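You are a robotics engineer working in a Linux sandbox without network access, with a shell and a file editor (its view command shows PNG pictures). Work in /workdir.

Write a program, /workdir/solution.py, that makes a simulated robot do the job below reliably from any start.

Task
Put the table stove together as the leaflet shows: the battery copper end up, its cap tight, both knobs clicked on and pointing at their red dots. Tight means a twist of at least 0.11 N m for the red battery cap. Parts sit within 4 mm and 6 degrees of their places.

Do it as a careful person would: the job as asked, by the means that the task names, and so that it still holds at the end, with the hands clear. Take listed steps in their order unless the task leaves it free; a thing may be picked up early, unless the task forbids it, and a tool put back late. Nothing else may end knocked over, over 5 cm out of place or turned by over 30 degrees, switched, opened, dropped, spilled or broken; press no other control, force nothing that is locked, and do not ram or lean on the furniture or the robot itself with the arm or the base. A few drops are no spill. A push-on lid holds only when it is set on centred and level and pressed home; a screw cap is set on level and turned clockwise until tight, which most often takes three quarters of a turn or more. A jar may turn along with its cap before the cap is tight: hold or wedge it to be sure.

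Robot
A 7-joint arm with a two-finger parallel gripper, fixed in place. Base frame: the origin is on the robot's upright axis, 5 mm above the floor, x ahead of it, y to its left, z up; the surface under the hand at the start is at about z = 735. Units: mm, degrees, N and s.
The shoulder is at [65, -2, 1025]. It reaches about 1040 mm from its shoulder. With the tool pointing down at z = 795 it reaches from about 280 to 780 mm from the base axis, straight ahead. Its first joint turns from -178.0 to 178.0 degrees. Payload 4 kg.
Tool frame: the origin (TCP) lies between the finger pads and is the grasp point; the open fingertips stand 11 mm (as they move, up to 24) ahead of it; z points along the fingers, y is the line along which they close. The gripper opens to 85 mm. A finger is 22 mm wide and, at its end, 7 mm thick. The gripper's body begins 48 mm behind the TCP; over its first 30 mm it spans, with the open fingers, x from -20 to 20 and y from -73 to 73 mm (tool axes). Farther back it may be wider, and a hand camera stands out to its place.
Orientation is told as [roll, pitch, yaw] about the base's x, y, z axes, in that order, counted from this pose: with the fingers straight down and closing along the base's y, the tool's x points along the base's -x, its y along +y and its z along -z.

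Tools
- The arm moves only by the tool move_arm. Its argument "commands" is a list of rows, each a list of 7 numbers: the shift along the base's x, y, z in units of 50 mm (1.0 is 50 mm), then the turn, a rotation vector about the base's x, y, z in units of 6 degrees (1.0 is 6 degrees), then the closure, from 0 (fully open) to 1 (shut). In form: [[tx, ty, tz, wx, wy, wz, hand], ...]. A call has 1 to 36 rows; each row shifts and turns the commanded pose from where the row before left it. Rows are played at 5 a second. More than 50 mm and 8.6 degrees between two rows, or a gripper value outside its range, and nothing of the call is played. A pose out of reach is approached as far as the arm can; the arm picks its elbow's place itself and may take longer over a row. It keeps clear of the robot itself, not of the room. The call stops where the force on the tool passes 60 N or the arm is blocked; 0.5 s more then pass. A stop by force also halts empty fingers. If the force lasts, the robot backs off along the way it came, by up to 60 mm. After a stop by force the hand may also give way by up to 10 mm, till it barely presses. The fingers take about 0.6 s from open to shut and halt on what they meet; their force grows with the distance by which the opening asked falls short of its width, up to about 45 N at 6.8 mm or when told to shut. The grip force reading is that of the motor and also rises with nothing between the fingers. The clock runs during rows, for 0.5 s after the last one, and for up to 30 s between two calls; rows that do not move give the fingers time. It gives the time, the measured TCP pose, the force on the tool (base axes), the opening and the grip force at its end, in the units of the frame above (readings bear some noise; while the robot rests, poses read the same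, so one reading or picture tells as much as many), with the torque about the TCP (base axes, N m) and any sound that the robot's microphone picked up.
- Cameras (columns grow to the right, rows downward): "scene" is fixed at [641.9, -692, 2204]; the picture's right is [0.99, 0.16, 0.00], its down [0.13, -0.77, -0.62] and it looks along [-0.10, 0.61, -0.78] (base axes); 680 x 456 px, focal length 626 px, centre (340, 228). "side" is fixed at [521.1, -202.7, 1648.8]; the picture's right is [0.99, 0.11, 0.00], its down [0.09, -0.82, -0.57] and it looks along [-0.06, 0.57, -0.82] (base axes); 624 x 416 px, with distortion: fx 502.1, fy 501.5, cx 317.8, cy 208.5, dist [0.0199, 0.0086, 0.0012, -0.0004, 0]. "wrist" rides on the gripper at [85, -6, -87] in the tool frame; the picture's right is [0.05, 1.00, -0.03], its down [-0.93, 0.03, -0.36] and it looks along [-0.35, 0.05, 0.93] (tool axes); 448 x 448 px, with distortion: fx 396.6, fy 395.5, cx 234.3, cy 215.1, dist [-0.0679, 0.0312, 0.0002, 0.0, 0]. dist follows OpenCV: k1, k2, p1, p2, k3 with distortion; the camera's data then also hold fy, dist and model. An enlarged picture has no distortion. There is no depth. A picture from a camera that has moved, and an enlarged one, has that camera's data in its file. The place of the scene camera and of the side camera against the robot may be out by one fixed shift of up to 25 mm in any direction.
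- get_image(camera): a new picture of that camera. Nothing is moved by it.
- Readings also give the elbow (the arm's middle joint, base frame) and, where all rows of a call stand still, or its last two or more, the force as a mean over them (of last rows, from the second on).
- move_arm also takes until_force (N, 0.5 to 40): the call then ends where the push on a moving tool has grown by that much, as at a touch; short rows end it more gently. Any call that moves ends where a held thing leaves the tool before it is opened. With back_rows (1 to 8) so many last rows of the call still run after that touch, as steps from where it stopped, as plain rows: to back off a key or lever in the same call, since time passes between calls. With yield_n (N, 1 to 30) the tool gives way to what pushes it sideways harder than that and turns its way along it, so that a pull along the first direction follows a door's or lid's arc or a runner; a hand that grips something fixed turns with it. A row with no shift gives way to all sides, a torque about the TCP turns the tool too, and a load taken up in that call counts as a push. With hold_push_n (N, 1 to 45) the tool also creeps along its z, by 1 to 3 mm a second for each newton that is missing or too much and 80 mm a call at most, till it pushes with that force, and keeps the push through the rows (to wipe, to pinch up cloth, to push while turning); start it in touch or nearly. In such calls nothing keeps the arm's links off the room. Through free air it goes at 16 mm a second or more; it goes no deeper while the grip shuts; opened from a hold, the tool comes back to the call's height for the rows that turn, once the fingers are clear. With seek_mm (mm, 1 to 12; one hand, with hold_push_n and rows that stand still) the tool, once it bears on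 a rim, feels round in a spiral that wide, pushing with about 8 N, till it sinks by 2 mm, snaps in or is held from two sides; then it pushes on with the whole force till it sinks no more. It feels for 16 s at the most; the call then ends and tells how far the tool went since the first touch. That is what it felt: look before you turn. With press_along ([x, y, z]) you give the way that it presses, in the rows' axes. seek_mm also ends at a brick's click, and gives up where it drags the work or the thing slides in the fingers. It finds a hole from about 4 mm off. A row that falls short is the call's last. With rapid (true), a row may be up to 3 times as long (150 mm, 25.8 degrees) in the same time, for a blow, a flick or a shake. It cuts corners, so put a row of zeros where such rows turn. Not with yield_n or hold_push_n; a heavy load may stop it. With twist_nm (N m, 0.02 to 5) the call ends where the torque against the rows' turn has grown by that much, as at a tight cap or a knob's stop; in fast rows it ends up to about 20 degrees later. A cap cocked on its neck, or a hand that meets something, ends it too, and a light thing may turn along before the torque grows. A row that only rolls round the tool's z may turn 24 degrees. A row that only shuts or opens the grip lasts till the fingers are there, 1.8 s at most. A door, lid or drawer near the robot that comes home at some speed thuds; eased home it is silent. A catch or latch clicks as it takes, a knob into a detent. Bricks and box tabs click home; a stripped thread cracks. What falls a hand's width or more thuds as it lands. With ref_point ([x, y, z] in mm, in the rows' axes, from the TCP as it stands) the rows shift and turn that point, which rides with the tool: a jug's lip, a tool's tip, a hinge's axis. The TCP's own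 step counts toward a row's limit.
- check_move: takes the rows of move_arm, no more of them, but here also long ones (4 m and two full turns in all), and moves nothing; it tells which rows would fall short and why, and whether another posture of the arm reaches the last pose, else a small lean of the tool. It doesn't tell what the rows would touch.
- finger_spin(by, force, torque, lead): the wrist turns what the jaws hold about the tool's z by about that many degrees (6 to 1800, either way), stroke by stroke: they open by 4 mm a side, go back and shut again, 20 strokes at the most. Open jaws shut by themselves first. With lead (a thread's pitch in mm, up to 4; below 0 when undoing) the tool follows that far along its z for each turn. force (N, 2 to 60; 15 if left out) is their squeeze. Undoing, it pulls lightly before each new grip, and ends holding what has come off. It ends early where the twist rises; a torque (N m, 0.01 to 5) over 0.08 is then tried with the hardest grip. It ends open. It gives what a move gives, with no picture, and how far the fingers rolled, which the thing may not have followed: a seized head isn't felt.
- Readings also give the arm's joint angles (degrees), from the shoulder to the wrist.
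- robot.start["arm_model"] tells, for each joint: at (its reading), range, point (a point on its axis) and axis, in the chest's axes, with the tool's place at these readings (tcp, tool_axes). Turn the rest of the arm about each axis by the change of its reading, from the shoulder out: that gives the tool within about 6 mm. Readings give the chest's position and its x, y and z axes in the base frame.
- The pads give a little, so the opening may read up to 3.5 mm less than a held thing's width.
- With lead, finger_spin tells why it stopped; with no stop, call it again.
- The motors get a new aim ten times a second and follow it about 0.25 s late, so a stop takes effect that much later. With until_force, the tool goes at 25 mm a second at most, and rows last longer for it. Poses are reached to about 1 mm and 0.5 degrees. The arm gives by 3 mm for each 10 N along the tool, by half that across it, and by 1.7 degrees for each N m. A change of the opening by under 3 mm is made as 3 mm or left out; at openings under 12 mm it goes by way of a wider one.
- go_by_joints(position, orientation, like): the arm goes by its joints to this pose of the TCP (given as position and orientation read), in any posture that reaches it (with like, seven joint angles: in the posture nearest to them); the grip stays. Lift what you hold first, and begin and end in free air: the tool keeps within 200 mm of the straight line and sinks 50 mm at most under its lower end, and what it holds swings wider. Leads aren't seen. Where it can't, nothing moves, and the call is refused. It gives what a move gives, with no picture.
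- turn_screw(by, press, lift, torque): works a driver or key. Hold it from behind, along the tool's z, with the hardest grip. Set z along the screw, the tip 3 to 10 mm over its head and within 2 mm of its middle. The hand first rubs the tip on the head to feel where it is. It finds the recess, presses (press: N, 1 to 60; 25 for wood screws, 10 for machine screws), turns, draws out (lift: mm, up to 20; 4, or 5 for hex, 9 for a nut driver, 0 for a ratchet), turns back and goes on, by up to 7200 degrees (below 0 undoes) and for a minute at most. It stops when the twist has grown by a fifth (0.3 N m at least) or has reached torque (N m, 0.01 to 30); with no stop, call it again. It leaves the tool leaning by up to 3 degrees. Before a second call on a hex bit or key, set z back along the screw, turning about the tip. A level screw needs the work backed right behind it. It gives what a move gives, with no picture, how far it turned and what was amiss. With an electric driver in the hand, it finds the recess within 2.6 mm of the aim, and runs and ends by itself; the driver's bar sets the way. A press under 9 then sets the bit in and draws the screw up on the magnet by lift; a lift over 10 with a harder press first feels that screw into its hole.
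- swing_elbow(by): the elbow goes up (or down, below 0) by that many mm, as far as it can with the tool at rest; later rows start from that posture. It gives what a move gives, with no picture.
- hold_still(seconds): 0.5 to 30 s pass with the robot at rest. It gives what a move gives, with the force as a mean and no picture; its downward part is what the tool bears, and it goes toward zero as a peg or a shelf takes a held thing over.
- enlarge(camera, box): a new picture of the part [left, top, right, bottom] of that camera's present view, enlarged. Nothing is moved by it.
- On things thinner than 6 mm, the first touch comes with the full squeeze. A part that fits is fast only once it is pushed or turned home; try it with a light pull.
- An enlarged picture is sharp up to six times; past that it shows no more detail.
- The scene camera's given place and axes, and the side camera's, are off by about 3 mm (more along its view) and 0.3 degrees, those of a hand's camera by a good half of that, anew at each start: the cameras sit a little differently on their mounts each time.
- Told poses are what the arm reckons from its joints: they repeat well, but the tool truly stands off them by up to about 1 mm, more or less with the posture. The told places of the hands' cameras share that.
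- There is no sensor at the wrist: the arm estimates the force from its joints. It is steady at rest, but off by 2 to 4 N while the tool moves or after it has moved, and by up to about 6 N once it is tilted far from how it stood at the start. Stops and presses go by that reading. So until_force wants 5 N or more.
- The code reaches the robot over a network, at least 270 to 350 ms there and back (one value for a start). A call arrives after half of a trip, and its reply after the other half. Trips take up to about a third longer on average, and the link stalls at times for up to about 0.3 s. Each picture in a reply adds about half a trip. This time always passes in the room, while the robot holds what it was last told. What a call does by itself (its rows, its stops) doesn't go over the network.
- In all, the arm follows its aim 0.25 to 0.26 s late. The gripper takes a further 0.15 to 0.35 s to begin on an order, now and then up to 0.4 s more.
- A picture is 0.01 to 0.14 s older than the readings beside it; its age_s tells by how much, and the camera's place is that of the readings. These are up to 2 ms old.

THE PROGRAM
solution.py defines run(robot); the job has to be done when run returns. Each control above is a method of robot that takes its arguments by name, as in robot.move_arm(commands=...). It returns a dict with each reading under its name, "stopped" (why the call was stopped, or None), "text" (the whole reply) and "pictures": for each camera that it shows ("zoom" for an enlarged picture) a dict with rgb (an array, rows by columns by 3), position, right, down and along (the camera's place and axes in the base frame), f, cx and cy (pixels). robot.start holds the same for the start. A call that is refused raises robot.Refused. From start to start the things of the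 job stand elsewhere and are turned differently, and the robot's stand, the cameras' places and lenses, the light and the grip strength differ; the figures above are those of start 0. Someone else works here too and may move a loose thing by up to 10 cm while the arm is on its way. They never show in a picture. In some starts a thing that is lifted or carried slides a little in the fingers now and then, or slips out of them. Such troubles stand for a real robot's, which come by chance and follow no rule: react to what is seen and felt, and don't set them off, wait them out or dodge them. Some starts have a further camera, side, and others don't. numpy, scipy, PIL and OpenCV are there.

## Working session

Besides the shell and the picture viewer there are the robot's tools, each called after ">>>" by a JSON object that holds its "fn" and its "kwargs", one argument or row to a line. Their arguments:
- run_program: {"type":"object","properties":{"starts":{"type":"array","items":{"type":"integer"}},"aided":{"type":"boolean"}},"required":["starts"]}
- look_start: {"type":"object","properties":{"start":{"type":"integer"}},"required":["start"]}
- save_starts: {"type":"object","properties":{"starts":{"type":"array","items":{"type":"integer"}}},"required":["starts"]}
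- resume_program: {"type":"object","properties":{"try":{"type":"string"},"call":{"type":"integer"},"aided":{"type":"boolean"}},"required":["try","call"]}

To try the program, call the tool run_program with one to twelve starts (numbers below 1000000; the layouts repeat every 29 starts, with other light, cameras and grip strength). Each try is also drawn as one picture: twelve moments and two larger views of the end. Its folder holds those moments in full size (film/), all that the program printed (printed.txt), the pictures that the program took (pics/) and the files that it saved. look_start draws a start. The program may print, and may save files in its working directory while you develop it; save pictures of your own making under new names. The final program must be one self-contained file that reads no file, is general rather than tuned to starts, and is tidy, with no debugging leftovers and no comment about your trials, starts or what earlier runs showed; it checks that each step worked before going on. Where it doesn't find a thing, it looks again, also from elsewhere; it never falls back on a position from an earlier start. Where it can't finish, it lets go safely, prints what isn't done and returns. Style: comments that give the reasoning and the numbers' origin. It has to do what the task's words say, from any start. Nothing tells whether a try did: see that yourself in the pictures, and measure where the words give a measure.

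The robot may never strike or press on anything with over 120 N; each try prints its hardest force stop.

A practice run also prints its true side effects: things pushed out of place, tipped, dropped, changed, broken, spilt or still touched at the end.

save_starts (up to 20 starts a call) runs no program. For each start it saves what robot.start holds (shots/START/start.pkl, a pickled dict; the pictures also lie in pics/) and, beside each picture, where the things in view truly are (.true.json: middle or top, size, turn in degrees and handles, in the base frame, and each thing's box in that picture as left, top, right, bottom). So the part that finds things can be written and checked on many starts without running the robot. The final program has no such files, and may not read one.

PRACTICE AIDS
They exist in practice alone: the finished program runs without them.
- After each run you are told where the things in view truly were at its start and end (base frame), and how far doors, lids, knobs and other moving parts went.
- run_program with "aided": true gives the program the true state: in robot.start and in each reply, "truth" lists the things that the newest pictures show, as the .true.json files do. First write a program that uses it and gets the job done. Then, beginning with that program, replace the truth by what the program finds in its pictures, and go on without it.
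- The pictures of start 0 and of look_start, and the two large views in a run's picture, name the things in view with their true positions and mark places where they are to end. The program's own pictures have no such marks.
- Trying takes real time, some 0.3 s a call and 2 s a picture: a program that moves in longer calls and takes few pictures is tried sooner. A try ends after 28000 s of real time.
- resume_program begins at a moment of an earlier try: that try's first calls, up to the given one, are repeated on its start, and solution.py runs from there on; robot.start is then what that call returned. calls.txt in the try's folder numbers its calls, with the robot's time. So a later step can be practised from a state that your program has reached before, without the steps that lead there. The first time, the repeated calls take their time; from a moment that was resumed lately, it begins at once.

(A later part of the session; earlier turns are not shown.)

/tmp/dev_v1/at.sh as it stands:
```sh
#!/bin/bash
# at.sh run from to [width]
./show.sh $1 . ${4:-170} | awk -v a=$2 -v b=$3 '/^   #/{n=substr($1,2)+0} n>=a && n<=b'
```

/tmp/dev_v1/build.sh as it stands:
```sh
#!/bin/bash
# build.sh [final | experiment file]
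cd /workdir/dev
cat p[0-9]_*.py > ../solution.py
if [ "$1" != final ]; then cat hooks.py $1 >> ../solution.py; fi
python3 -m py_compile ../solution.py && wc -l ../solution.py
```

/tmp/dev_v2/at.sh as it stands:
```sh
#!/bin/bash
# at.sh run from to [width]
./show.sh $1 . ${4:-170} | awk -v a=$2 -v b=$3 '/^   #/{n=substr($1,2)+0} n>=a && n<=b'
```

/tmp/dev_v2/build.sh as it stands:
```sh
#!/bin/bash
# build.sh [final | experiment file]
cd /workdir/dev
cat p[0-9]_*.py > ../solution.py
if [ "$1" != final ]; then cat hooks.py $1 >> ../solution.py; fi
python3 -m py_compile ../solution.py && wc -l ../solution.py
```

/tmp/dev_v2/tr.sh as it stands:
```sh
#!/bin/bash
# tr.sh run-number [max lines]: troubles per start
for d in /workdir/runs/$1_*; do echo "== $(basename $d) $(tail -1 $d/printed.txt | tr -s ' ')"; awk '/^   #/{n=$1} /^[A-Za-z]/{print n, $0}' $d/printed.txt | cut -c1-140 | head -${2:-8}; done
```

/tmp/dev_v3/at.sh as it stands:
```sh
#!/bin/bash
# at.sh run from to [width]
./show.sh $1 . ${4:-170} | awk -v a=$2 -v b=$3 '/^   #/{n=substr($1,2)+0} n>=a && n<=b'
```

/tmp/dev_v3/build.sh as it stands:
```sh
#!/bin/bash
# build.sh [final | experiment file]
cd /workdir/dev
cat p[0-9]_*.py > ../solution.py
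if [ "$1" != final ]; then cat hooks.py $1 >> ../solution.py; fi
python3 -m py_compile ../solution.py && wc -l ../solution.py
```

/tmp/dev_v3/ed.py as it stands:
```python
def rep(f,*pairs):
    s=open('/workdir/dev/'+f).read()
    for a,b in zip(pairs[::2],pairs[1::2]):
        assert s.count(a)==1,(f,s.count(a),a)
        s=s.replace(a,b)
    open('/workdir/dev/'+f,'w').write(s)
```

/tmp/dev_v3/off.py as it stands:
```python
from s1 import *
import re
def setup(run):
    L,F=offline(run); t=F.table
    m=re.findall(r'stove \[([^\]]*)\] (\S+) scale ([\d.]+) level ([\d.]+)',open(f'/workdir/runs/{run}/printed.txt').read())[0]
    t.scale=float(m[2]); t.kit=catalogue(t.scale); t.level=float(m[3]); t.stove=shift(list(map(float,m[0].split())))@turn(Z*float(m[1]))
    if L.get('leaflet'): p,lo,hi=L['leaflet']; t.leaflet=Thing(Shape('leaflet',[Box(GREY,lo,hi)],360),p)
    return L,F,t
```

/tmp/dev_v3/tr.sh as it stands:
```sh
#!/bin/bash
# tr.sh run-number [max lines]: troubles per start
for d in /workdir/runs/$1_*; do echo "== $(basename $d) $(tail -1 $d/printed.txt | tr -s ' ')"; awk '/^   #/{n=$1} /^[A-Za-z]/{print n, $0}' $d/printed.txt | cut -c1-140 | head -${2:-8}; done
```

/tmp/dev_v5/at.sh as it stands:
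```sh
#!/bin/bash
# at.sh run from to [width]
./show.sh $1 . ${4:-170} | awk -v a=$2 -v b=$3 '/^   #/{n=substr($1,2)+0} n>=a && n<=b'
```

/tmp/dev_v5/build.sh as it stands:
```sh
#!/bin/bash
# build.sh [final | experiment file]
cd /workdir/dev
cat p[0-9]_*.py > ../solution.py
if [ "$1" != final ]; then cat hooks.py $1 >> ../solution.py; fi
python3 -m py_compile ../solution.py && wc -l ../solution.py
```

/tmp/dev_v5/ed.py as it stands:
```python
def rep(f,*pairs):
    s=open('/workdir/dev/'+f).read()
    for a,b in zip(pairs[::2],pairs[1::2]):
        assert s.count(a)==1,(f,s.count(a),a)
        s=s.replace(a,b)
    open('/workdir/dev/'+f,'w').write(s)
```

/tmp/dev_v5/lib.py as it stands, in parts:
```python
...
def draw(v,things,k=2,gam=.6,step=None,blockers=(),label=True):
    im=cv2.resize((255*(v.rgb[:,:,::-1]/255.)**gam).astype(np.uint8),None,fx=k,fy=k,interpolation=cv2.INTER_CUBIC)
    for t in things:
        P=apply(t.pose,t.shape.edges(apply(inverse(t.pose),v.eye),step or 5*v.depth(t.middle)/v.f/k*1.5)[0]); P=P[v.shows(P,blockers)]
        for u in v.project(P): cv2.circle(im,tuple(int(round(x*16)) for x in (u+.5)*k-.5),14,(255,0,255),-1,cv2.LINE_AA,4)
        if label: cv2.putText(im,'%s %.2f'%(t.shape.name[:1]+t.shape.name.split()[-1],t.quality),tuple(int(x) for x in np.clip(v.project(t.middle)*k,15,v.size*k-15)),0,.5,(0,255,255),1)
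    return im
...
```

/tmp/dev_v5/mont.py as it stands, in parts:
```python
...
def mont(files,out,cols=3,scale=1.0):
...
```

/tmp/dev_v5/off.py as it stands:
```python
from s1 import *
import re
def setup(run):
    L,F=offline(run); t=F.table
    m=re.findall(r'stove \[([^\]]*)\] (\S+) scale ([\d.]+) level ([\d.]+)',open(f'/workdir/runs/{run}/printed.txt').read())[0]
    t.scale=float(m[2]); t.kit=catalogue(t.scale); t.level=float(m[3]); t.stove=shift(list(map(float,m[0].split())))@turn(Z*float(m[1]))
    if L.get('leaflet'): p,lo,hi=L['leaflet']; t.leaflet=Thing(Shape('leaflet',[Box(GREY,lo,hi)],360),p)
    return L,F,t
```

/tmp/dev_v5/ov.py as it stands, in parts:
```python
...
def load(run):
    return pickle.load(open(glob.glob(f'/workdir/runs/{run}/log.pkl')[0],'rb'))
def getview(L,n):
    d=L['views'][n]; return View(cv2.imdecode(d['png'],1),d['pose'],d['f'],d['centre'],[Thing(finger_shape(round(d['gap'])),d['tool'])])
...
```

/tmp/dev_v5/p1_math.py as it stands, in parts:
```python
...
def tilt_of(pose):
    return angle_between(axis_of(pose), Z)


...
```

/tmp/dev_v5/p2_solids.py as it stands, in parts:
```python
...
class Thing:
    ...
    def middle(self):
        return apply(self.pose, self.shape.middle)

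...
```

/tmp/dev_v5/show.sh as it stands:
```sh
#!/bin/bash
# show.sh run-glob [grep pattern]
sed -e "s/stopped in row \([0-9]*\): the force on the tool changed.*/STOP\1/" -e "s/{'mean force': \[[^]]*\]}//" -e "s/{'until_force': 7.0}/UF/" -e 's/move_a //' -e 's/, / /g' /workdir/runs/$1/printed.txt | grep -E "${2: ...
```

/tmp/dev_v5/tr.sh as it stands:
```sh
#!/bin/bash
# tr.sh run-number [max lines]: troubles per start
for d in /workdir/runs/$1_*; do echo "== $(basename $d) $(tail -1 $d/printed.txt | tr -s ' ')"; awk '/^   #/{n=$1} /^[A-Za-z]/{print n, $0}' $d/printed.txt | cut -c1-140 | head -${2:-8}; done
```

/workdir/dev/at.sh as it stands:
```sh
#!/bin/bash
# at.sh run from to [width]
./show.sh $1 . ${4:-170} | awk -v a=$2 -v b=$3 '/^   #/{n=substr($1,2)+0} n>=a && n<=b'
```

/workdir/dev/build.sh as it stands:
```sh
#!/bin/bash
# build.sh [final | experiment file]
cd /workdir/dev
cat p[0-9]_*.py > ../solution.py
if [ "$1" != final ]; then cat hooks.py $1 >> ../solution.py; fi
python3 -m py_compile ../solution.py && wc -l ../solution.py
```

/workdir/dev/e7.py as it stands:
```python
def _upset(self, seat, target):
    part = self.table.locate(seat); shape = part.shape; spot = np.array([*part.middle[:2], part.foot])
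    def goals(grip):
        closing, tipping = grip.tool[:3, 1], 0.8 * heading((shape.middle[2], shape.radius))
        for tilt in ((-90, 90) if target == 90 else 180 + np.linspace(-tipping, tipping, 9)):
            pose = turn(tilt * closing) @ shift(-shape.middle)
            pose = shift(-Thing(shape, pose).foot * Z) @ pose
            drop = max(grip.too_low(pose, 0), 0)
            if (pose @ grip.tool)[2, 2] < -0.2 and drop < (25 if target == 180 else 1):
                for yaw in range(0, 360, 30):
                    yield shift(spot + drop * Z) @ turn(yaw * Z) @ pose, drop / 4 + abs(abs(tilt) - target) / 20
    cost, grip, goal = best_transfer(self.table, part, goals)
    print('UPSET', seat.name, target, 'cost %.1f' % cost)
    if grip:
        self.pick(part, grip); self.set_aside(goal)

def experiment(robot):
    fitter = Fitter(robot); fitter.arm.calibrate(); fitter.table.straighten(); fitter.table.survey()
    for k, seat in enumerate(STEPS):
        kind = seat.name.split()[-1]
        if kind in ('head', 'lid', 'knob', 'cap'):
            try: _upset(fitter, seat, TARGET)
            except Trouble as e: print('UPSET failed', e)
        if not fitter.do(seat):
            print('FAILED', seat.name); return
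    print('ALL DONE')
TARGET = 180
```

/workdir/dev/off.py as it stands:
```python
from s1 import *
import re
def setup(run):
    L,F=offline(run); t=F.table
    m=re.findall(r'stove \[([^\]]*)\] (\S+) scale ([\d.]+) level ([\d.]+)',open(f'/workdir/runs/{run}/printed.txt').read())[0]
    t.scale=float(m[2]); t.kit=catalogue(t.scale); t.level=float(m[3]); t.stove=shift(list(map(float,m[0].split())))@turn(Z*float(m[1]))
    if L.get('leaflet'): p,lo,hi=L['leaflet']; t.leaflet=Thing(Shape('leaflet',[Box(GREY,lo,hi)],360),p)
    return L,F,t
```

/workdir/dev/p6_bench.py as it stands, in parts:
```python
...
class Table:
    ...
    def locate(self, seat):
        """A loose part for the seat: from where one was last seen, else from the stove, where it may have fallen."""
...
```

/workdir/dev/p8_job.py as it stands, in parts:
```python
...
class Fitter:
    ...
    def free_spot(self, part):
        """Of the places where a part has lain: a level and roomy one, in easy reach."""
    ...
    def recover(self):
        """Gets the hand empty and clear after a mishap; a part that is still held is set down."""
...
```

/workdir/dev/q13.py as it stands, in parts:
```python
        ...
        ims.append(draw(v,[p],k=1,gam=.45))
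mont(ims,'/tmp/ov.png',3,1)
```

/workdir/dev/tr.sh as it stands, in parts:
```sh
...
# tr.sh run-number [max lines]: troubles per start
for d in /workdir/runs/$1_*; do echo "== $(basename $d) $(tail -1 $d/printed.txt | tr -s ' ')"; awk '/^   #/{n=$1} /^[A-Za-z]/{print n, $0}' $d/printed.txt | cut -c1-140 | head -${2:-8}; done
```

>>> {"fn": "run_program", "kwargs": {
  "starts": [203,204,213,221],
  "aided": true
}}

```text
start 203: the program ran to its end; ended at 793 s after 419 calls; force stops 0; side effects: none; picture: runs/029_start203/film.png
truly, at the start (base frame, mm): table stove middle [391.0, 444.0, 775.0], turned -42.0 degrees; drip bowl middle [2.0, 669.0, 751.0], turned -124.0 degrees; large burner head middle [321.0, 735.0, 744.0], turned -135.0 degrees; large flame ring middle [219.0, 573.0, 750.0], turned -161.0 degrees; large burner lid middle [115.0, 548.0, 751.0], turned -47.0 degrees; iron pot stand middle [171.0, 742.0, 772.0], turned 111.0 degrees; drip bowl middle [699.0, 192.0, 751.0], turned -109.0 degrees; small burner head middle [654.0, 443.0, 749.0], turned 157.0 degrees; small flame ring middle [581.0, 329.0, 750.0], turned 68.0 degrees; small burner lid middle [564.0, 246.0, 751.0], turned -76.0 degrees; iron pot stand middle [793.0, 336.0, 769.0], turned -44.0 degrees; battery middle [496.0, 167.0, 768.0], turned -118.0 degrees; stove knob middle [156.0, 425.0, 747.0], turned 130.0 degrees; stove knob middle [447.0, 203.0, 756.0], turned -161.0 degrees; red battery cap middle [609.0, 101.0, 755.0], turned 139.0 degrees; grey draining board middle [636.0, 235.0, 739.0], turned -41.0 degrees
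truly, at the end (base frame, mm): table stove middle [391.0, 444.0, 775.0], turned -42.0 degrees; drip bowl middle [356.0, 516.0, 801.0], turned -164.0 degrees; large burner head middle [355.0, 516.0, 813.0], turned -146.0 degrees; large flame ring middle [355.0, 517.0, 823.0], turned -172.0 degrees; large burner lid middle [356.0, 516.0, 830.0], turned -59.0 degrees; iron pot stand middle [356.0, 518.0, 822.0], turned 48.0 degrees; drip bowl middle [465.0, 416.0, 801.0], turned -64.0 degrees; small burner head middle [466.0, 416.0, 813.0], turned 173.0 degrees; small flame ring middle [466.0, 416.0, 823.0], turned 86.0 degrees; small burner lid middle [466.0, 417.0, 830.0], turned -59.0 degrees; iron pot stand middle [466.0, 417.0, 822.0], turned -42.0 degrees; battery middle [430.0, 309.0, 789.0], turned -99.0 degrees; stove knob middle [303.0, 414.0, 807.0], turned -42.0 degrees; stove knob middle [369.0, 353.0, 807.0], turned -42.0 degrees; red battery cap middle [430.0, 309.0, 806.0], turned -136.0 degrees; grey draining board middle [636.0, 235.0, 739.0], turned -41.0 degrees
                                                                                                                                                                                                                                                                                                                                                                                                                                                                                                                                                                                                                                                                                                                                                                                                                                                                                                                                                                                                                                                                                                                                                                                                                                                                                                                                                   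                                                                                                                                                                                                                                                                                                                                                                                                                                                                                                                                                                                                                                                                                                                                                                                                                                                                                                                                                                                                                                                                                                                                                                                                          
 END calls 419 t 792.5 cpu 89 mem 459

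start 204: the program ran to its end; ended at 846 s after 455 calls; force stops 0; side effects: none; picture: runs/029_start204/film.png
truly, at the start (base frame, mm): table stove middle [427.0, 392.0, 774.0], turned -48.0 degrees; drip bowl middle [33.0, 559.0, 749.0], turned -114.0 degrees; large burner head middle [338.0, 758.0, 742.0], turned -165.0 degrees; large flame ring middle [422.0, 638.0, 739.0], turned -60.0 degrees; large burner lid middle [188.0, 499.0, 749.0], turned -112.0 degrees; iron pot stand middle [211.0, 669.0, 771.0], turned 48.0 degrees; drip bowl middle [704.0, 55.0, 749.0], turned 116.0 degrees; small burner head middle [718.0, 349.0, 751.0], turned -95.0 degrees; small flame ring middle [674.0, 238.0, 748.0], turned -48.0 degrees; small burner lid middle [649.0, 159.0, 749.0], turned 114.0 degrees; iron pot stand middle [778.0, 178.0, 771.0], turned -57.0 degrees; battery middle [573.0, 156.0, 767.0], turned -18.0 degrees; stove knob middle [131.0, 414.0, 755.0], turned -112.0 degrees; stove knob middle [488.0, 122.0, 745.0], turned 73.0 degrees; red battery cap middle [600.0, 20.0, 753.0], turned -139.0 degrees; green draining board middle [179.0, 607.0, 737.0], turned -51.0 degrees
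truly, at the end (base frame, mm): table stove middle [427.0, 392.0, 774.0], turned -48.0 degrees; drip bowl middle [398.0, 469.0, 801.0], turned -133.0 degrees; large burner head middle [399.0, 469.0, 813.0], turned 177.0 degrees; large flame ring middle [399.0, 470.0, 824.0], turned -78.0 degrees; large burner lid middle [399.0, 469.0, 831.0], turned -130.0 degrees; iron pot stand middle [399.0, 469.0, 823.0], turned 41.0 degrees; drip bowl middle [500.0, 353.0, 801.0], turned 158.0 degrees; small burner head middle [501.0, 353.0, 813.0], turned -83.0 degrees; small flame ring middle [502.0, 353.0, 824.0], turned -36.0 degrees; small burner lid middle [502.0, 354.0, 831.0], turned 125.0 degrees; iron pot stand middle [501.0, 353.0, 823.0], turned -48.0 degrees; battery middle [452.0, 249.0, 789.0], turned -4.0 degrees; stove knob middle [333.0, 370.0, 807.0], turned -48.0 degrees; stove knob middle [394.0, 301.0, 807.0], turned -48.0 degrees; red battery cap middle [451.0, 248.0, 807.0], turned 17.0 degrees; grey draining board middle [677.0, 181.0, 737.0], turned -53.0 degrees
                                                                                                                                                                                                                                                                                                                                                                                                                                                                                                                                                                                                                                                                                                                                                                                                                                                                                                                                                                                                                                                                                                                                                                                                                                                                                                                                                      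                                                                                                                                                                                                                                                                                                                                                                                                                                                                                                                                                                                                                                                                                                                                                                                                                                                                                                                                                                                                                                                                                                                                                                                                       
 END calls 455 t 845.6 cpu 95 mem 435

start 213: the program ran to its end; ended at 781 s after 425 calls; force stops 0; side effects: none; picture: runs/029_start213/film.png
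truly, at the start (base frame, mm): table stove middle [521.0, 390.0, 772.0], turned 137.0 degrees; drip bowl middle [54.0, 562.0, 745.0], turned 83.0 degrees; large burner head middle [363.0, 639.0, 752.0], turned -143.0 degrees; large flame ring middle [292.0, 555.0, 749.0], turned 121.0 degrees; large burner lid middle [261.0, 465.0, 750.0], turned 82.0 degrees; iron pot stand middle [268.0, 683.0, 770.0], turned -4.0 degrees; drip bowl middle [685.0, 102.0, 750.0], turned 25.0 degrees; small burner head middle [739.0, 327.0, 752.0], turned 111.0 degrees; small flame ring middle [653.0, 201.0, 749.0], turned 85.0 degrees; small burner lid middle [600.0, 137.0, 750.0], turned -83.0 degrees; iron pot stand middle [875.0, 148.0, 769.0], turned 90.0 degrees; battery middle [542.0, 54.0, 767.0], turned 7.0 degrees; stove knob middle [223.0, 350.0, 755.0], turned 100.0 degrees; stove knob middle [512.0, 107.0, 755.0], turned -28.0 degrees; red battery cap middle [598.0, -5.0, 753.0], turned -171.0 degrees; green draining board middle [222.0, 534.0, 738.0], turned -23.0 degrees
truly, at the end (base frame, mm): table stove middle [521.0, 390.0, 772.0], turned 137.0 degrees; drip bowl middle [449.0, 419.0, 798.0], turned 40.0 degrees; large burner head middle [556.0, 320.0, 810.0], turned 175.0 degrees; large flame ring middle [556.0, 320.0, 820.0], turned 78.0 degrees; large burner lid middle [556.0, 320.0, 826.0], turned 39.0 degrees; iron pot stand middle [448.0, 419.0, 819.0], turned -43.0 degrees; drip bowl middle [556.0, 320.0, 798.0], turned 40.0 degrees; small burner head middle [448.0, 420.0, 810.0], turned 127.0 degrees; small flame ring middle [448.0, 420.0, 820.0], turned 102.0 degrees; small burner lid middle [449.0, 419.0, 826.0], turned -41.0 degrees; iron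 pot stand middle [556.0, 320.0, 819.0], turned 137.0 degrees; battery middle [485.0, 526.0, 786.0], turned 62.0 degrees; stove knob middle [544.0, 480.0, 804.0], turned 137.0 degrees; stove knob middle [609.0, 420.0, 804.0], turned 137.0 degrees; red battery cap middle [485.0, 525.0, 803.0], turned 38.0 degrees; table stove leaflet middle [681.0, 620.0, 861.0], turned -46.0 degrees
                                                                                                                                                                                                                                                                                                                                                                                                                                                                                                                                                                                                                                                                                                                                                                                                                                                                                                                                                                                                                                                                                                                                                                                                                                                                                                                                                                                                                                                                                                                                                                                                                                                                                                                                                                                                                                                                                                                                                                                                                                                                                              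                                                                                                                                                                                                                                                                                                                                                                                                                                                               
 END calls 425 t 780.9 cpu 81 mem 431

start 221: the program ran to its end; ended at 825 s after 456 calls; force stops 0; side effects: none; picture: runs/029_start221/film.png
truly, at the start (base frame, mm): table stove middle [360.0, 459.0, 780.0], turned -30.0 degrees; drip bowl middle [-50.0, 511.0, 756.0], turned -179.0 degrees; large burner head middle [176.0, 542.0, 758.0], turned -44.0 degrees; large flame ring middle [172.0, 626.0, 755.0], turned -65.0 degrees; large burner lid middle [236.0, 697.0, 756.0], turned 84.0 degrees; iron pot stand middle [119.0, 736.0, 777.0], turned 80.0 degrees; drip bowl middle [683.0, 238.0, 756.0], turned 96.0 degrees; small burner head middle [658.0, 497.0, 749.0], turned 13.0 degrees; small flame ring middle [603.0, 268.0, 755.0], turned 127.0 degrees; small burner lid middle [544.0, 165.0, 756.0], turned -88.0 degrees; iron pot stand middle [769.0, 394.0, 777.0], turned 40.0 degrees; battery middle [654.0, 115.0, 773.0], turned 163.0 degrees; stove knob middle [91.0, 462.0, 761.0], turned -135.0 degrees; stove knob middle [517.0, 222.0, 761.0], turned -94.0 degrees; red battery cap middle [669.0, 99.0, 760.0], turned 87.0 degrees; grey draining board middle [643.0, 280.0, 745.0], turned -30.0 degrees
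truly, at the end (base frame, mm): table stove middle [361.0, 459.0, 780.0], turned -30.0 degrees; drip bowl middle [311.0, 522.0, 806.0], turned 152.0 degrees; large burner head middle [310.0, 521.0, 818.0], turned -43.0 degrees; large flame ring middle [310.0, 521.0, 828.0], turned -95.0 degrees; large burner lid middle [310.0, 521.0, 835.0], turned 83.0 degrees; iron pot stand middle [312.0, 523.0, 827.0], turned 60.0 degrees; drip bowl middle [440.0, 448.0, 806.0], turned 127.0 degrees; small burner head middle [439.0, 447.0, 818.0], turned 39.0 degrees; small flame ring middle [438.0, 448.0, 828.0], turned 157.0 degrees; small burner lid middle [438.0, 449.0, 835.0], turned -58.0 degrees; iron pot stand middle [439.0, 448.0, 827.0], turned 60.0 degrees; battery middle [427.0, 336.0, 795.0], turned -169.0 degrees; stove knob middle [281.0, 410.0, 812.0], turned -30.0 degrees; stove knob middle [359.0, 366.0, 812.0], turned -30.0 degrees; red battery cap middle [427.0, 335.0, 812.0], turned -77.0 degrees; grey draining board middle [643.0, 280.0, 745.0], turned -30.0 degrees
                                                                                                                                                                                                                                                                                                                                                                                                                                                                                                                                                                                                                                                                                                                                                                                                                                                                                                                                                                                                                                                                                                                                                                                                                                                                                                                                                        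                                                                                                                                                                                                                                                                                                                                                                                                                                                                                                                                                                                                                                                                                                                                                                                                                                                                                                                                                                                                                                                                                                                                                                                                     
 END calls 456 t 824.7 cpu 84 mem 434
```

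```bash
cd /workdir/dev && ./build.sh; ./tr.sh 029 24 | cut -c1-120
```

```text
1756 ../solution.py
== 029_start203  END calls 419 t 792.5 cpu 89 mem 459
#97 UPSET large burner head 180 cost inf
#119 UPSET small burner head 180 cost inf
#177 UPSET large burner lid 180 cost inf
#199 UPSET small burner lid 180 cost inf
#257 UPSET knob 180 cost inf
#283 UPSET knob 180 cost inf
#327 UPSET battery cap 180 cost inf
#419 ALL DONE
== 029_start204  END calls 455 t 845.6 cpu 95 mem 435
#97 UPSET large burner head 180 cost inf
#119 UPSET small burner head 180 cost inf
#177 UPSET large burner lid 180 cost inf
#199 UPSET small burner lid 180 cost inf
#257 UPSET knob 180 cost inf
#290 UPSET knob 180 cost inf
#343 UPSET battery cap 180 cost inf
#455 ALL DONE
== 029_start213  END calls 425 t 780.9 cpu 81 mem 431
#97 UPSET large burner head 180 cost inf
#119 UPSET small burner head 180 cost inf
#162 small flame ring: the small flame ring is no longer where it was
#187 UPSET large burner lid 180 cost inf
#209 UPSET small burner lid 180 cost inf
#268 UPSET knob 180 cost inf
#294 UPSET knob 180 cost inf
#338 UPSET battery cap 180 cost inf
#425 ALL DONE
== 029_start221  END calls 456 t 824.7 cpu 84 mem 434
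#97 UPSET large burner head 180 cost inf
#119 UPSET small burner head 180 cost inf
#126 small burner head: the small burner head is no longer where it was
#188 UPSET large burner lid 180 cost inf
#210 UPSET small burner lid 180 cost inf
#268 UPSET knob 180 cost inf
#293 UPSET knob 180 cost inf
#344 UPSET battery cap 180 cost inf
#456 ALL DONE
```

```bash
cd /workdir/dev && python3 - <<'E'
from ed import rep
rep('e7.py','''def _upset(self, seat, target):
    part = self.table.locate(seat); shape = part.shape; spot = np.array([*part.middle[:2], part.foot])
''','''def _upset(self, seat, final):
    part = self.table.locate(seat); shape = part.shape; spot = self.free_spot(part)
    if tilt_of(part.pose) > final - 60: return True
    target = 90 if tilt_of(part.pose) < 45 else 180
''','''            try: _upset(fitter, seat, TARGET)
            except Trouble as e: print('UPSET failed', e)
''','''            for _ in range(2 if TARGET == 180 else 1):
                try:
                    fitter.recover()
                    if _upset(fitter, seat, TARGET): break
                except Trouble as e: print('UPSET failed', e)
''','(25 if target == 180 else 1)','(10 if target == 180 else 12)')
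E
./build.sh e7.py
```

```text
1788 ../solution.py
```

>>> {"fn": "run_program", "kwargs": {
  "starts": [203,204,213],
  "aided": true
}}

```text
start 203: the program ran to its end; ended at 1497 s after 941 calls; force stops 0; side effects: none; picture: runs/030_start203/film.png
truly, at the start (base frame, mm): table stove middle [391.0, 444.0, 775.0], turned -42.0 degrees; drip bowl middle [2.0, 669.0, 751.0], turned -124.0 degrees; large burner head middle [321.0, 735.0, 744.0], turned -135.0 degrees; large flame ring middle [219.0, 573.0, 750.0], turned -161.0 degrees; large burner lid middle [115.0, 548.0, 751.0], turned -47.0 degrees; iron pot stand middle [171.0, 742.0, 772.0], turned 111.0 degrees; drip bowl middle [699.0, 192.0, 751.0], turned -109.0 degrees; small burner head middle [654.0, 443.0, 749.0], turned 157.0 degrees; small flame ring middle [581.0, 329.0, 750.0], turned 68.0 degrees; small burner lid middle [564.0, 246.0, 751.0], turned -76.0 degrees; iron pot stand middle [793.0, 336.0, 769.0], turned -44.0 degrees; battery middle [496.0, 167.0, 768.0], turned -118.0 degrees; stove knob middle [156.0, 425.0, 747.0], turned 130.0 degrees; stove knob middle [447.0, 203.0, 756.0], turned -161.0 degrees; red battery cap middle [609.0, 101.0, 755.0], turned 139.0 degrees; grey draining board middle [636.0, 235.0, 739.0], turned -41.0 degrees
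truly, at the end (base frame, mm): table stove middle [391.0, 444.0, 775.0], turned -42.0 degrees; drip bowl middle [355.0, 516.0, 801.0], turned -168.0 degrees; large burner head middle [52.0, 625.0, 771.0], turned -104.0 degrees; large flame ring middle [219.0, 573.0, 750.0], turned -161.0 degrees; large burner lid middle [115.0, 548.0, 751.0], turned -47.0 degrees; iron pot stand middle [171.0, 742.0, 772.0], turned 111.0 degrees; drip bowl middle [465.0, 417.0, 801.0], turned -93.0 degrees; small burner head middle [654.0, 443.0, 749.0], turned 157.0 degrees; small flame ring middle [581.0, 329.0, 750.0], turned 68.0 degrees; small burner lid middle [564.0, 246.0, 751.0], turned -76.0 degrees; iron pot stand middle [793.0, 336.0, 769.0], turned -44.0 degrees; battery middle [496.0, 167.0, 768.0], turned -118.0 degrees; stove knob middle [156.0, 425.0, 747.0], turned 130.0 degrees; stove knob middle [447.0, 203.0, 756.0], turned -161.0 degrees; red battery cap middle [609.0, 101.0, 755.0], turned 139.0 degrees; grey draining board middle [636.0, 235.0, 739.0], turned -41.0 degrees
                                                                                                                                                                                                                                                                                                                                                                                                                                                                                                                                                                                                                                                                                                                                                                                                                                                                                                                                                                                                                                                                                                                                                                                                                                                                                                                                                  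                                                                                                                                                                                                                                                                                                                                                                                                                                                                                                                                                                                                                                                                                                                                                                                                                                                                                                                                                                                                                                                                                                                                                                                                         
 END calls 941 t 1489.9 cpu 567 mem 660

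start 204: the program ran to its end; ended at 2248 s after 1104 calls; force stops 0; side effects: none; picture: runs/030_start204/film.png
truly, at the start (base frame, mm): table stove middle [427.0, 392.0, 774.0], turned -48.0 degrees; drip bowl middle [33.0, 559.0, 749.0], turned -114.0 degrees; large burner head middle [338.0, 758.0, 742.0], turned -165.0 degrees; large flame ring middle [422.0, 638.0, 739.0], turned -60.0 degrees; large burner lid middle [188.0, 499.0, 749.0], turned -112.0 degrees; iron pot stand middle [211.0, 669.0, 771.0], turned 48.0 degrees; drip bowl middle [704.0, 55.0, 749.0], turned 116.0 degrees; small burner head middle [718.0, 349.0, 751.0], turned -95.0 degrees; small flame ring middle [674.0, 238.0, 748.0], turned -48.0 degrees; small burner lid middle [649.0, 159.0, 749.0], turned 114.0 degrees; iron pot stand middle [778.0, 178.0, 771.0], turned -57.0 degrees; battery middle [573.0, 156.0, 767.0], turned -18.0 degrees; stove knob middle [131.0, 414.0, 755.0], turned -112.0 degrees; stove knob middle [488.0, 122.0, 745.0], turned 73.0 degrees; red battery cap middle [600.0, 20.0, 753.0], turned -139.0 degrees; green draining board middle [179.0, 607.0, 737.0], turned -51.0 degrees
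truly, at the end (base frame, mm): table stove middle [427.0, 392.0, 774.0], turned -49.0 degrees; drip bowl middle [398.0, 469.0, 801.0], turned -132.0 degrees; large burner head middle [399.0, 469.0, 813.0], turned -156.0 degrees; large flame ring middle [399.0, 469.0, 824.0], turned -78.0 degrees; large burner lid middle [404.0, 468.0, 837.0], turned -19.0 degrees; iron pot stand middle [400.0, 470.0, 824.0], turned 40.0 degrees; drip bowl middle [501.0, 353.0, 801.0], turned 158.0 degrees; small burner head middle [501.0, 354.0, 813.0], turned -3.0 degrees; small flame ring middle [502.0, 354.0, 824.0], turned -39.0 degrees; small burner lid middle [501.0, 355.0, 831.0], turned 60.0 degrees; iron pot stand middle [501.0, 353.0, 823.0], turned -50.0 degrees; battery middle [452.0, 249.0, 789.0], turned -5.0 degrees; stove knob middle [394.0, 301.0, 807.0], turned -49.0 degrees; stove knob middle [333.0, 370.0, 807.0], turned -50.0 degrees; red battery cap middle [451.0, 248.0, 807.0], turned -140.0 degrees; grey draining board middle [677.0, 181.0, 737.0], turned -53.0 degrees
                                                                                                                                                                                                                                                                                                                                                                                                                                                                                                                                                                                                                                                                                                                                                                                                                                                                                                                                                                                                                                                                                                                                                                                                                                                                                                                                                      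                                                                                                                                                                                                                                                                                                                                                                                                                                                                                                                                                                                                                                                                                                                                                                                                                                                                                                                                                                                                                                                                                                                                                                                                    
 END calls 1104 t 2248.0 cpu 476 mem 594

start 213: the program ran to its end; ended at 1629 s after 787 calls; force stops 0; side effects: none; picture: runs/030_start213/film.png
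truly, at the start (base frame, mm): table stove middle [521.0, 390.0, 772.0], turned 137.0 degrees; drip bowl middle [54.0, 562.0, 745.0], turned 83.0 degrees; large burner head middle [363.0, 639.0, 752.0], turned -143.0 degrees; large flame ring middle [292.0, 555.0, 749.0], turned 121.0 degrees; large burner lid middle [261.0, 465.0, 750.0], turned 82.0 degrees; iron pot stand middle [268.0, 683.0, 770.0], turned -4.0 degrees; drip bowl middle [685.0, 102.0, 750.0], turned 25.0 degrees; small burner head middle [739.0, 327.0, 752.0], turned 111.0 degrees; small flame ring middle [653.0, 201.0, 749.0], turned 85.0 degrees; small burner lid middle [600.0, 137.0, 750.0], turned -83.0 degrees; iron pot stand middle [875.0, 148.0, 769.0], turned 90.0 degrees; battery middle [542.0, 54.0, 767.0], turned 7.0 degrees; stove knob middle [223.0, 350.0, 755.0], turned 100.0 degrees; stove knob middle [512.0, 107.0, 755.0], turned -28.0 degrees; red battery cap middle [598.0, -5.0, 753.0], turned -171.0 degrees; green draining board middle [222.0, 534.0, 738.0], turned -23.0 degrees
truly, at the end (base frame, mm): table stove middle [521.0, 390.0, 772.0], turned 137.0 degrees; drip bowl middle [448.0, 419.0, 798.0], turned 41.0 degrees; large burner head middle [556.0, 319.0, 810.0], turned -145.0 degrees; large flame ring middle [557.0, 320.0, 820.0], turned 78.0 degrees; large burner lid middle [557.0, 320.0, 826.0], turned 81.0 degrees; iron pot stand middle [449.0, 419.0, 819.0], turned -43.0 degrees; drip bowl middle [556.0, 320.0, 798.0], turned 40.0 degrees; small burner head middle [448.0, 420.0, 810.0], turned 78.0 degrees; small flame ring middle [449.0, 420.0, 820.0], turned 102.0 degrees; small burner lid middle [449.0, 420.0, 826.0], turned -126.0 degrees; iron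 pot stand middle [556.0, 320.0, 819.0], turned 138.0 degrees; battery middle [485.0, 526.0, 786.0], turned 45.0 degrees; stove knob middle [609.0, 420.0, 804.0], turned 138.0 degrees; stove knob middle [544.0, 480.0, 804.0], turned 138.0 degrees; red battery cap middle [485.0, 525.0, 803.0], turned 116.0 degrees; table stove leaflet middle [681.0, 620.0, 861.0], turned -46.0 degrees
                                                                                                                                                                                                                                                                                                                                                                                                                                                                                                                                                                                                                                                                                                                                                                                                                                                                                                                                                                                                                                                                                                                                                                                                                                                                                                                                                                                                                                                                                                                                                                                                                                                                                                                                                                                                                                                                                                                                                                                                                                                                                             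                                                                                                                                                                                                                                                                                                                                                                                                                                                              
 END calls 787 t 1628.5 cpu 274 mem 538
```

```bash
cd /workdir/dev && ./build.sh; cat > fl.sh <<'E'
#!/bin/bash
# fl.sh run : plans and tilts in short
for d in /workdir/runs/$1*; do echo "== $(basename $d)"; awk '/^   #/{n=$1} /^[A-Za-z]/{print n, substr($0,1,90)} /^  plan/{p=$0} / pick .* q[0-9]/{match($0,/ tilt [0-9.]*/); t=substr($0,RSTART,RLENGTH); match($0,/truetilt.*/); tt=substr($0,RSTART,RLENGTH); split(tt,a," "); match(p,/lean pick [0-9]* drop [0-9]*/); if (a[2]>30) print n, " ", $3,$4,$5, t, tt, substr(p,RSTART,RLENGTH)}' $d/printed.txt; done
E
chmod +x fl.sh; ./fl.sh 030
```

```text
1756 ../solution.py
== 030_start203
#64 drip bowl: the drip bowl is no longer where it was
#110 UPSET large burner head 90 cost 5.3
#168 UPSET failed the large burner head wasn't found
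#254 large burner head: the large burner head wasn't found
#322 large burner head: the large burner head wasn't found
#389   large burner head  tilt 86.0 truetilt 90 lean pick 32 drop 26
#389   large burner head  tilt 86.1 truetilt 90 lean pick 32 drop 26
#389   large burner head  tilt 81.6 truetilt 90 lean pick 32 drop 26
#389   large burner head  tilt 85.9 truetilt 90 lean pick 32 drop 26
#389   large burner head  tilt 85.8 truetilt 90 lean pick 32 drop 26
#389   large burner head  tilt 88.9 truetilt 90 lean pick 32 drop 26
#389   large burner head  tilt 85.9 truetilt 90 lean pick 32 drop 26
#389 large burner head: the large burner head is no longer where it was
#471 large burner head: the large burner head wasn't found
#548 large burner head: the large burner head wasn't found
#631 large burner head: the large burner head wasn't found
#697   large burner head  tilt 111.2 truetilt 90 lean pick 55 drop 20
#697   large burner head  tilt 98.1 truetilt 90 lean pick 55 drop 20
#697   large burner head  tilt 104.5 truetilt 90 lean pick 55 drop 20
#697   large burner head  tilt 111.2 truetilt 90 lean pick 55 drop 20
#697   large burner head  tilt 108.6 truetilt 90 lean pick 55 drop 20
#697   large burner head  tilt 108.8 truetilt 90 lean pick 55 drop 20
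#697   large burner head  tilt 111.2 truetilt 90 lean pick 55 drop 20
#700 large burner head: the fingers missed the large burner head
#776 large burner head: the large burner head wasn't found
#859 large burner head: the large burner head wasn't found
#936 large burner head: the large burner head wasn't found
#936 FAILED large burner head
== 030_start204
#98 UPSET large burner head 90 cost 5.6
#114 UPSET large burner head 180 cost 5.9
#117   large burner head  tilt 89.7 truetilt 90 lean pick 22 drop 22
#131   large burner head  tilt 179.6 truetilt 180 lean pick 54 drop 36
#145   large burner head  tilt 90.3 truetilt 90 lean pick 12 drop 35
#173 UPSET small burner head 90 cost 5.3
#186 UPSET small burner head 180 cost 5.8
#189   small burner head  tilt 89.7 truetilt 90 lean pick 0 drop 0
#203   small burner head  tilt 179.5 truetilt 180 lean pick 54 drop 36
#217   small burner head  tilt 90.3 truetilt 90 lean pick 13 drop 38
#283 UPSET large burner lid 90 cost 4.9
#298 UPSET large burner lid 180 cost 5.8
#301   large burner lid  tilt 88.0 truetilt 90 lean pick 0 drop 0
#315   large burner lid  tilt 179.7 truetilt 180 lean pick 54 drop 36
#315   large burner lid  tilt 179.7 truetilt 180 lean pick 54 drop 36
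#315   large burner lid  tilt 179.7 truetilt 180 lean pick 54 drop 36
#315   large burner lid  tilt 175.1 truetilt 180 lean pick 54 drop 36
#315   large burner lid  tilt 179.7 truetilt 180 lean pick 54 drop 36
#315   large burner lid  tilt 178.5 truetilt 180 lean pick 54 drop 36
#315   large burner lid  tilt 179.7 truetilt 180 lean pick 54 drop 36
#329   large burner lid  tilt 89.1 truetilt 90 lean pick 58 drop 30
#341 large burner lid: the large burner lid doesn't sit in its place
#350   large burner lid  tilt 0.9 truetilt 180 lean pick 0 drop 0
#365 UPSET small burner lid 90 cost 4.2
#380 UPSET small burner lid 180 cost 5.7
#383   small burner lid  tilt 88.4 truetilt 90 lean pick 0 drop 0
#397   small burner lid  tilt 179.3 truetilt 180 lean pick 54 drop 36
#397   small burner lid  tilt 179.3 truetilt 180 lean pick 54 drop 36
#397   small burner lid  tilt 179.3 truetilt 180 lean pick 54 drop 36
#397   small burner lid  tilt 178.3 truetilt 180 lean pick 54 drop 36
#397   small burner lid  tilt 178.4 truetilt 180 lean pick 54 drop 36
#397   small burner lid  tilt 178.4 truetilt 180 lean pick 54 drop 36
#397   small burner lid  tilt 179.3 truetilt 180 lean pick 54 drop 36
#412   small burner lid  tilt 87.1 truetilt 90 lean pick 59 drop 30
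#424 small burner lid: the small burner lid doesn't go in
#436   small burner lid  tilt 179.1 truetilt 180 lean pick 54 drop 36
#526   small burner lid  tilt 33.9 truetilt 90 lean pick 16 drop 18
#526   small burner lid  tilt 30.8 truetilt 90 lean pick 16 drop 18
#526   small burner lid  tilt 31.2 truetilt 90 lean pick 16 drop 18
#526   small burner lid  tilt 32.2 truetilt 90 lean pick 16 drop 18
#526   small burner lid  tilt 33.6 truetilt 90 lean pick 16 drop 18
#526   small burner lid  tilt 33.6 truetilt 90 lean pick 16 drop 18
#526   small burner lid  tilt 29.2 truetilt 90 lean pick 16 drop 18
#529 small burner lid: the fingers missed the small burner lid
#536 small burner lid: the hand can't get at the small burner lid
#548   small burner lid  tilt 4.0 truetilt 90 lean pick 12 drop 24
#548   small burner lid  tilt 2.6 truetilt 90 lean pick 12 drop 24
#548   small burner lid  tilt 4.0 truetilt 90 lean pick 12 drop 24
#548   small burner lid  tilt 4.4 truetilt 90 lean pick 12 drop 24
#548   small burner lid  tilt 4.5 truetilt 90 lean pick 12 drop 24
#548   small burner lid  tilt 4.8 truetilt 90 lean pick 12 drop 24
#548   small burner lid  tilt 4.2 truetilt 90 lean pick 12 drop 24
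#551 small burner lid: the fingers missed the small burner lid
#561   small burner lid  tilt 5.7 truetilt 90 lean pick 11 drop 0
#561   small burner lid  tilt 8.2 truetilt 90 lean pick 11 drop 0
#561   small burner lid  tilt 12.8 truetilt 90 lean pick 11 drop 0
#561   small burner lid  tilt 9.9 truetilt 90 lean pick 11 drop 0
#561   small burner lid  tilt 3.3 truetilt 90 lean pick 11 drop 0
#561   small burner lid  tilt 5.8 truetilt 90 lean pick 11 drop 0
#561   small burner lid  tilt 7.6 truetilt 90 lean pick 11 drop 0
#564 small burner lid: the fingers missed the small burner lid
#620   small burner lid  tilt 85.9 truetilt 90 lean pick 62 drop 24
#625 small burner lid: the arm stopped in row 8: the held thing left the tool; the commanded po
#691 UPSET knob 90 cost 4.5
#705 UPSET knob 90 cost 4.7
#723   knob q0.79 s1.00  tilt 89.9 truetilt 90 lean pick 55 drop 36
#753 UPSET knob 180 cost 6.2
#756   knob q0.70 s0.92  tilt 89.2 truetilt 90 lean pick 55 drop 36
#758 UPSET failed the fingers didn't get down to the knob
#762 UPSET knob 180 cost 9.8
#765   knob q0.62 s1.00  tilt 89.5 truetilt 90 lean pick 55 drop 36
#779   knob q0.78 s1.00  tilt 179.6 truetilt 180 lean pick 53 drop 36
#782 knob: the fingers missed the knob
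#789   knob q0.76 s1.00  tilt 179.7 truetilt 180 lean pick 54 drop 36
#792 knob: the fingers missed the knob
#800   knob q0.76 s1.00  tilt 179.7 truetilt 180 lean pick 54 drop 36
#803 knob: the fingers missed the knob
#868   knob q0.74 s1.00  tilt 179.9 truetilt 180 lean pick 60 drop 30
#882   knob q0.73 s1.00  tilt 89.9 truetilt 90 lean pick 11 drop 42
#884 knob: the fingers didn't get down to the knob
#891   knob q0.71 s1.00  tilt 90.1 truetilt 90 lean pick 14 drop 36
#940 UPSET battery cap 90 cost 4.5
#955 UPSET battery cap 180 cost 6.1
#958   battery cap q0.80  tilt 89.9 truetilt 90 lean pick 0 drop 0
#972   battery cap q0.59  tilt 179.2 truetilt 180 lean pick 53 drop 36
#986   battery cap q0.85  tilt 90.2 truetilt 90 lean pick 13 drop 35
#1104 ALL DONE
== 030_start213
#97 UPSET large burner head 90 cost 5.2
#112 UPSET large burner head 180 cost 5.2
#115   large burner head  tilt 90.1 truetilt 90 lean pick 15 drop 22
#129   large burner head  tilt 179.7 truetilt 180 lean pick 49 drop 42
#134 large burner head: the arm stopped in row 26: the held thing left the tool; the commanded 
#144   large burner head  tilt 179.7 truetilt 180 lean pick 54 drop 36
#157   large burner head  tilt 90.0 truetilt 90 lean pick 18 drop 29
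#243 UPSET small burner head 90 cost 5.0
#252 UPSET failed the arm stopped in row 1: the held thing left the tool; the commanded pose is
#257 UPSET small burner head 90 cost 4.7
#273   small burner head  tilt 90.0 truetilt 90 lean pick 39 drop 27
#278 small burner head: the arm stopped in row 5: the held thing left the tool; the commanded p
#340 UPSET large burner lid 90 cost 4.8
#355 UPSET large burner lid 180 cost 5.3
#358   large burner lid  tilt 88.0 truetilt 90 lean pick 0 drop 0
#372   large burner lid  tilt 179.6 truetilt 180 lean pick 55 drop 36
#386   large burner lid  tilt 89.5 truetilt 90 lean pick 18 drop 26
#415 UPSET small burner lid 90 cost 5.0
#429 UPSET small burner lid 180 cost 5.1
#432   small burner lid  tilt 89.0 truetilt 90 lean pick 0 drop 0
#432   small burner lid  tilt 89.7 truetilt 90 lean pick 0 drop 0
#432   small burner lid  tilt 90.9 truetilt 90 lean pick 0 drop 0
#432   small burner lid  tilt 83.8 truetilt 90 lean pick 0 drop 0
#432   small burner lid  tilt 89.5 truetilt 90 lean pick 0 drop 0
#432   small burner lid  tilt 90.1 truetilt 90 lean pick 0 drop 0
#432   small burner lid  tilt 89.4 truetilt 90 lean pick 0 drop 0
#498 UPSET knob 90 cost 6.8
#512 UPSET knob 90 cost 5.1
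#530   knob q0.88 s1.00  tilt 89.7 truetilt 90 lean pick 26 drop 34
#532 knob: the fingers didn't get down to the knob
#540   knob q0.89 s1.00  tilt 89.3 truetilt 90 lean pick 43 drop 27
#588   knob q0.79 s1.00  tilt 126.7 truetilt 127 lean pick 55 drop 30
#648 UPSET battery cap 90 cost 4.6
#662 UPSET battery cap 180 cost 5.7
#665   battery cap q0.83  tilt 90.3 truetilt 90 lean pick 0 drop 0
#678   battery cap q0.64  tilt 179.3 truetilt 180 lean pick 54 drop 36
#694   battery cap q0.83  tilt 90.0 truetilt 90 lean pick 11 drop 51
#787 ALL DONE
```

```bash
cd /workdir/dev && ./at.sh 030_start204 322 362 140 | grep -E "^  v" | sed -e 's/large burner //' -e 's/ d\[.*err/ err/' | tr -s ' ' | head -24; echo; ./at.sh 030_start203 118 130 140 | grep -E "^  v" | sed -e 's/large burner //' -e 's/ d\[.*err/ err/' | tr -s ' ' | head -12
```

```text
 v79 search lid q0.56 s1.00 c1.0 at[ 35.1 550.2 767.3] tilt 30.0 err[ 0.1 -1.8 -2.7] truetilt 90
 v79 search lid q0.60 s1.00 c0.9 at[-70.7 455. 764. ] tilt 2.7 err[-105.7 -97. -6. ] truetilt 90
 v80 measure_part lid q0.41 s1.00 c1.0 at[ 35.3 550.6 768.7] tilt 29.3 err[ 0.3 -1.4 -1.3] tru
 v80 search lid q0.40 s1.00 c1.0 at[ 35.1 550.5 768.4] tilt 29.1 err[ 0.1 -1.5 -1.6] truetilt 90
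 v80 search lid q0.60 s1.00 c1.0 at[ 31.9 549.4 771. ] tilt 87.6 err[-3.1 -2.6 1. ] truetilt 90
 v81 pick lid q0.60 s1.00 c1.0 at[ 31.2 549.3 769.2] tilt 89.1 err[-3.8 -2.7 -0.8] truetilt
 v82 see_held lid q0.45 s0.99 c1.0 at[375.3 464. 876.2] tilt 1.3 err[ 1.3 -0. -3.8] truetilt
 v82 see_held lid q0.50 s0.97 c1.0 at[378. 463. 876.5] tilt 4.2 err[ 4. -1. -3.5] truet
 v82 see_held lid q0.49 s1.00 c1.0 at[381. 465.1 872. ] tilt 1.6 err[ 7. 1.1 -8. ] truetilt
 v82 see_held lid q0.56 s0.99 c1.0 at[382.2 463.5 872.2] tilt 1.2 err[ 8.2 -0.5 -7.8] truet
 v82 see_held lid q0.53 s0.96 c1.0 at[381.2 463.4 872.9] tilt 1.1 err[ 7.2 -0.6 -7.1] truet
 v82 see_held lid q0.53 s0.97 c1.0 at[380.4 466.6 873.2] tilt 2.1 err[ 6.4 2.6 -6.8] truet
 v82 see_held lid q0.50 s1.00 c1.0 at[383. 466.7 870.3] tilt 3.2 err[ 9. 2.7 -9.7] truet
 v82 see_held lid q0.49 s1.00 c1.0 at[382.8 464.3 870.6] tilt 2.8 err[ 8.8 0.3 -9.4] truet
 v82 see_held lid q0.51 s1.00 c1.0 at[383.9 464.4 869.4] tilt 4.0 err[ 9.9 0.4 -10.6] truet
 v82 see_held lid q0.51 s0.91 c1.0 at[378. 465.4 875.1] tilt 1.8 err[ 4. 1.4 -4.9] truet
 v82 see_held lid q0.52 s0.94 c1.0 at[376.6 465.1 876.2] tilt 2.7 err[ 2.6 1.1 -3.8] truetilt
 v82 see_held lid q0.49 s1.00 c1.0 at[382.1 464.6 870.7] tilt 3.0 err[ 8.1 0.6 -9.3] tr
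 v82 see_held lid q0.54 s0.99 c1.0 at[382.1 463.5 872.1] tilt 1.2 err[ 8.1 -0.5 -7.9] truet
 v82 see_held lid q0.51 s1.00 c1.0 at[384.4 465.4 868.3] tilt 5.5 err[ 10.4 1.4 -11.7] tr
 v82 see_held lid q0.51 s1.00 c1.0 at[384.1 466.5 868.5] tilt 5.4 err[ 10.1 2.5 -11.5] tr
 v82 see_held lid q0.50 s1.00 c1.0 at[384.4 465.9 868.4] tilt 5.3 err[ 10.4 1.9 -11.6]
 v82 see_held lid q0.51 s1.00 c1.0 at[383.7 464.4 869.5] tilt 4.1 err[ 9.7 0.4 -10.5] truet
 v82 see_held lid q0.51 s1.00 c1.0 at[384.4 464.3 868.7] tilt 4.9 err[ 10.4 0.3 -11.3] tr

 v29 search head q0.26 s1.00 c1.0 at[ 70.3 792.8 760. ] tilt 44.6 err[ 18.3 167.8 -11. ] truetilt 90
 v29 search head q0.20 s1.00 c0.9 at[188.1 582.9 759.3] tilt 22.8 err[136.1 -42.1 -11.7] truetilt 90
 v29 search head q0.42 s1.00 c1.0 at[-40.5 632.2 766.9] tilt 78.2 err[-92.5 7.2 -4.1] truetilt 90
 v29 search head q0.33 s1.00 c1.0 at[115.8 780.9 766. ] tilt 94.1 err[ 63.8 155.9 -5. ] truetilt 90
 v31 measure_part head q0.08 s1.00 c1.0 at[-40.9 633.6 765.8] tilt 84.2 err[-92.9 8.6 -5
 v31 search head q0.10 s1.00 c1.0 at[-42.4 627.9 749.4] tilt 10.3 err[-94.4 2.9 -21.6] truetilt 90
 v31 search head q0.34 s0.93 c0.8 at[-41. 649.4 773.5] tilt 99.8 err[-93. 24.4 2.5] truetilt 90
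```

```bash
cd /workdir/dev && export OMP_NUM_THREADS=1 OPENBLAS_NUM_THREADS=1 && ./at.sh 030_start204 338 362 140 | grep -E "^  v" | grep -v see_held | sed -e 's/large burner //' -e 's/ d\[.*err/ err/' -e 's/ at\[[^]]*\]//' | tr -s ' ' | cut -c1-90 | head -14; cat > q14.py <<'E'
from off import *
ims=[]
for a in sys.argv[1:]:
    run,ns=a.split(':'); L=load(run)
    for n in ns.split(','):
        im=cv2.resize(draw(getview(L,int(n)),[],k=1,gam=.5),(330,330),interpolation=cv2.INTER_AREA); cv2.putText(im,n,(5,20),0,.7,(0,255,255),2); ims.append(im)
mont(ims,'/tmp/ov.png',4,1)
E
python3 q14.py 030_start204:80,81,82,84,87,91 030_start203:29,33
```

```text
 v84 see_seated lid q0.61 s1.00 c1.0 tilt 0.1 err[-0. -0.4 -4.7] tru
 v85 see_seated lid q0.42 s0.91 c0.9 tilt 9.1 err[ 4.7 -2.5 -6.9] tru
 v86 search lid q0.42 s1.00 c1.0 tilt 7.5 err[-145.9 154.1 -76. ] truetilt 180
 v86 search lid q0.33 s0.90 c1.0 tilt 27.6 err[-161.9 195.8 -85.1] truetilt 180
 v86 search lid q0.33 s0.93 c1.0 tilt 85.2 err[-161.1 158.2 -70.6] truetilt 180
 v86 search lid q0.33 s0.86 c1.0 tilt 86.7 err[-136. 190.4 -68.3] truetilt 180
 v86 search lid q0.67 s1.00 c1.0 tilt 0.3 err[-0.8 -0.1 -5.7] truetilt 180
 v86 search lid q0.39 s1.00 c1.0 tilt 29.9 err[ 12.4 -19.9 -17.9] truetilt 180
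 v86 search lid q0.55 s1.00 c1.0 tilt 67.2 err[-2.3 0.9 -6.8] truetilt 180
 v86 search lid q0.47 s1.00 c1.0 tilt 81.0 err[42.9 8.1 -3.1] truetilt 180
 v86 search lid q0.69 s1.00 c1.0 tilt 0.6 err[-0.6 -0.3 -5.2] truetilt 180
 v86 search lid q0.41 s1.00 c1.0 tilt 26.4 err[ 38. -16.5 3.8] truetilt 180
 v86 search lid q0.56 s1.00 c1.0 tilt 180.0 err[-0.9 -0. 0.4] truetilt 180
 v86 search lid q0.39 s1.00 c1.0 tilt 79.2 err[33.2 -6.6 25.1] truetilt 180
```

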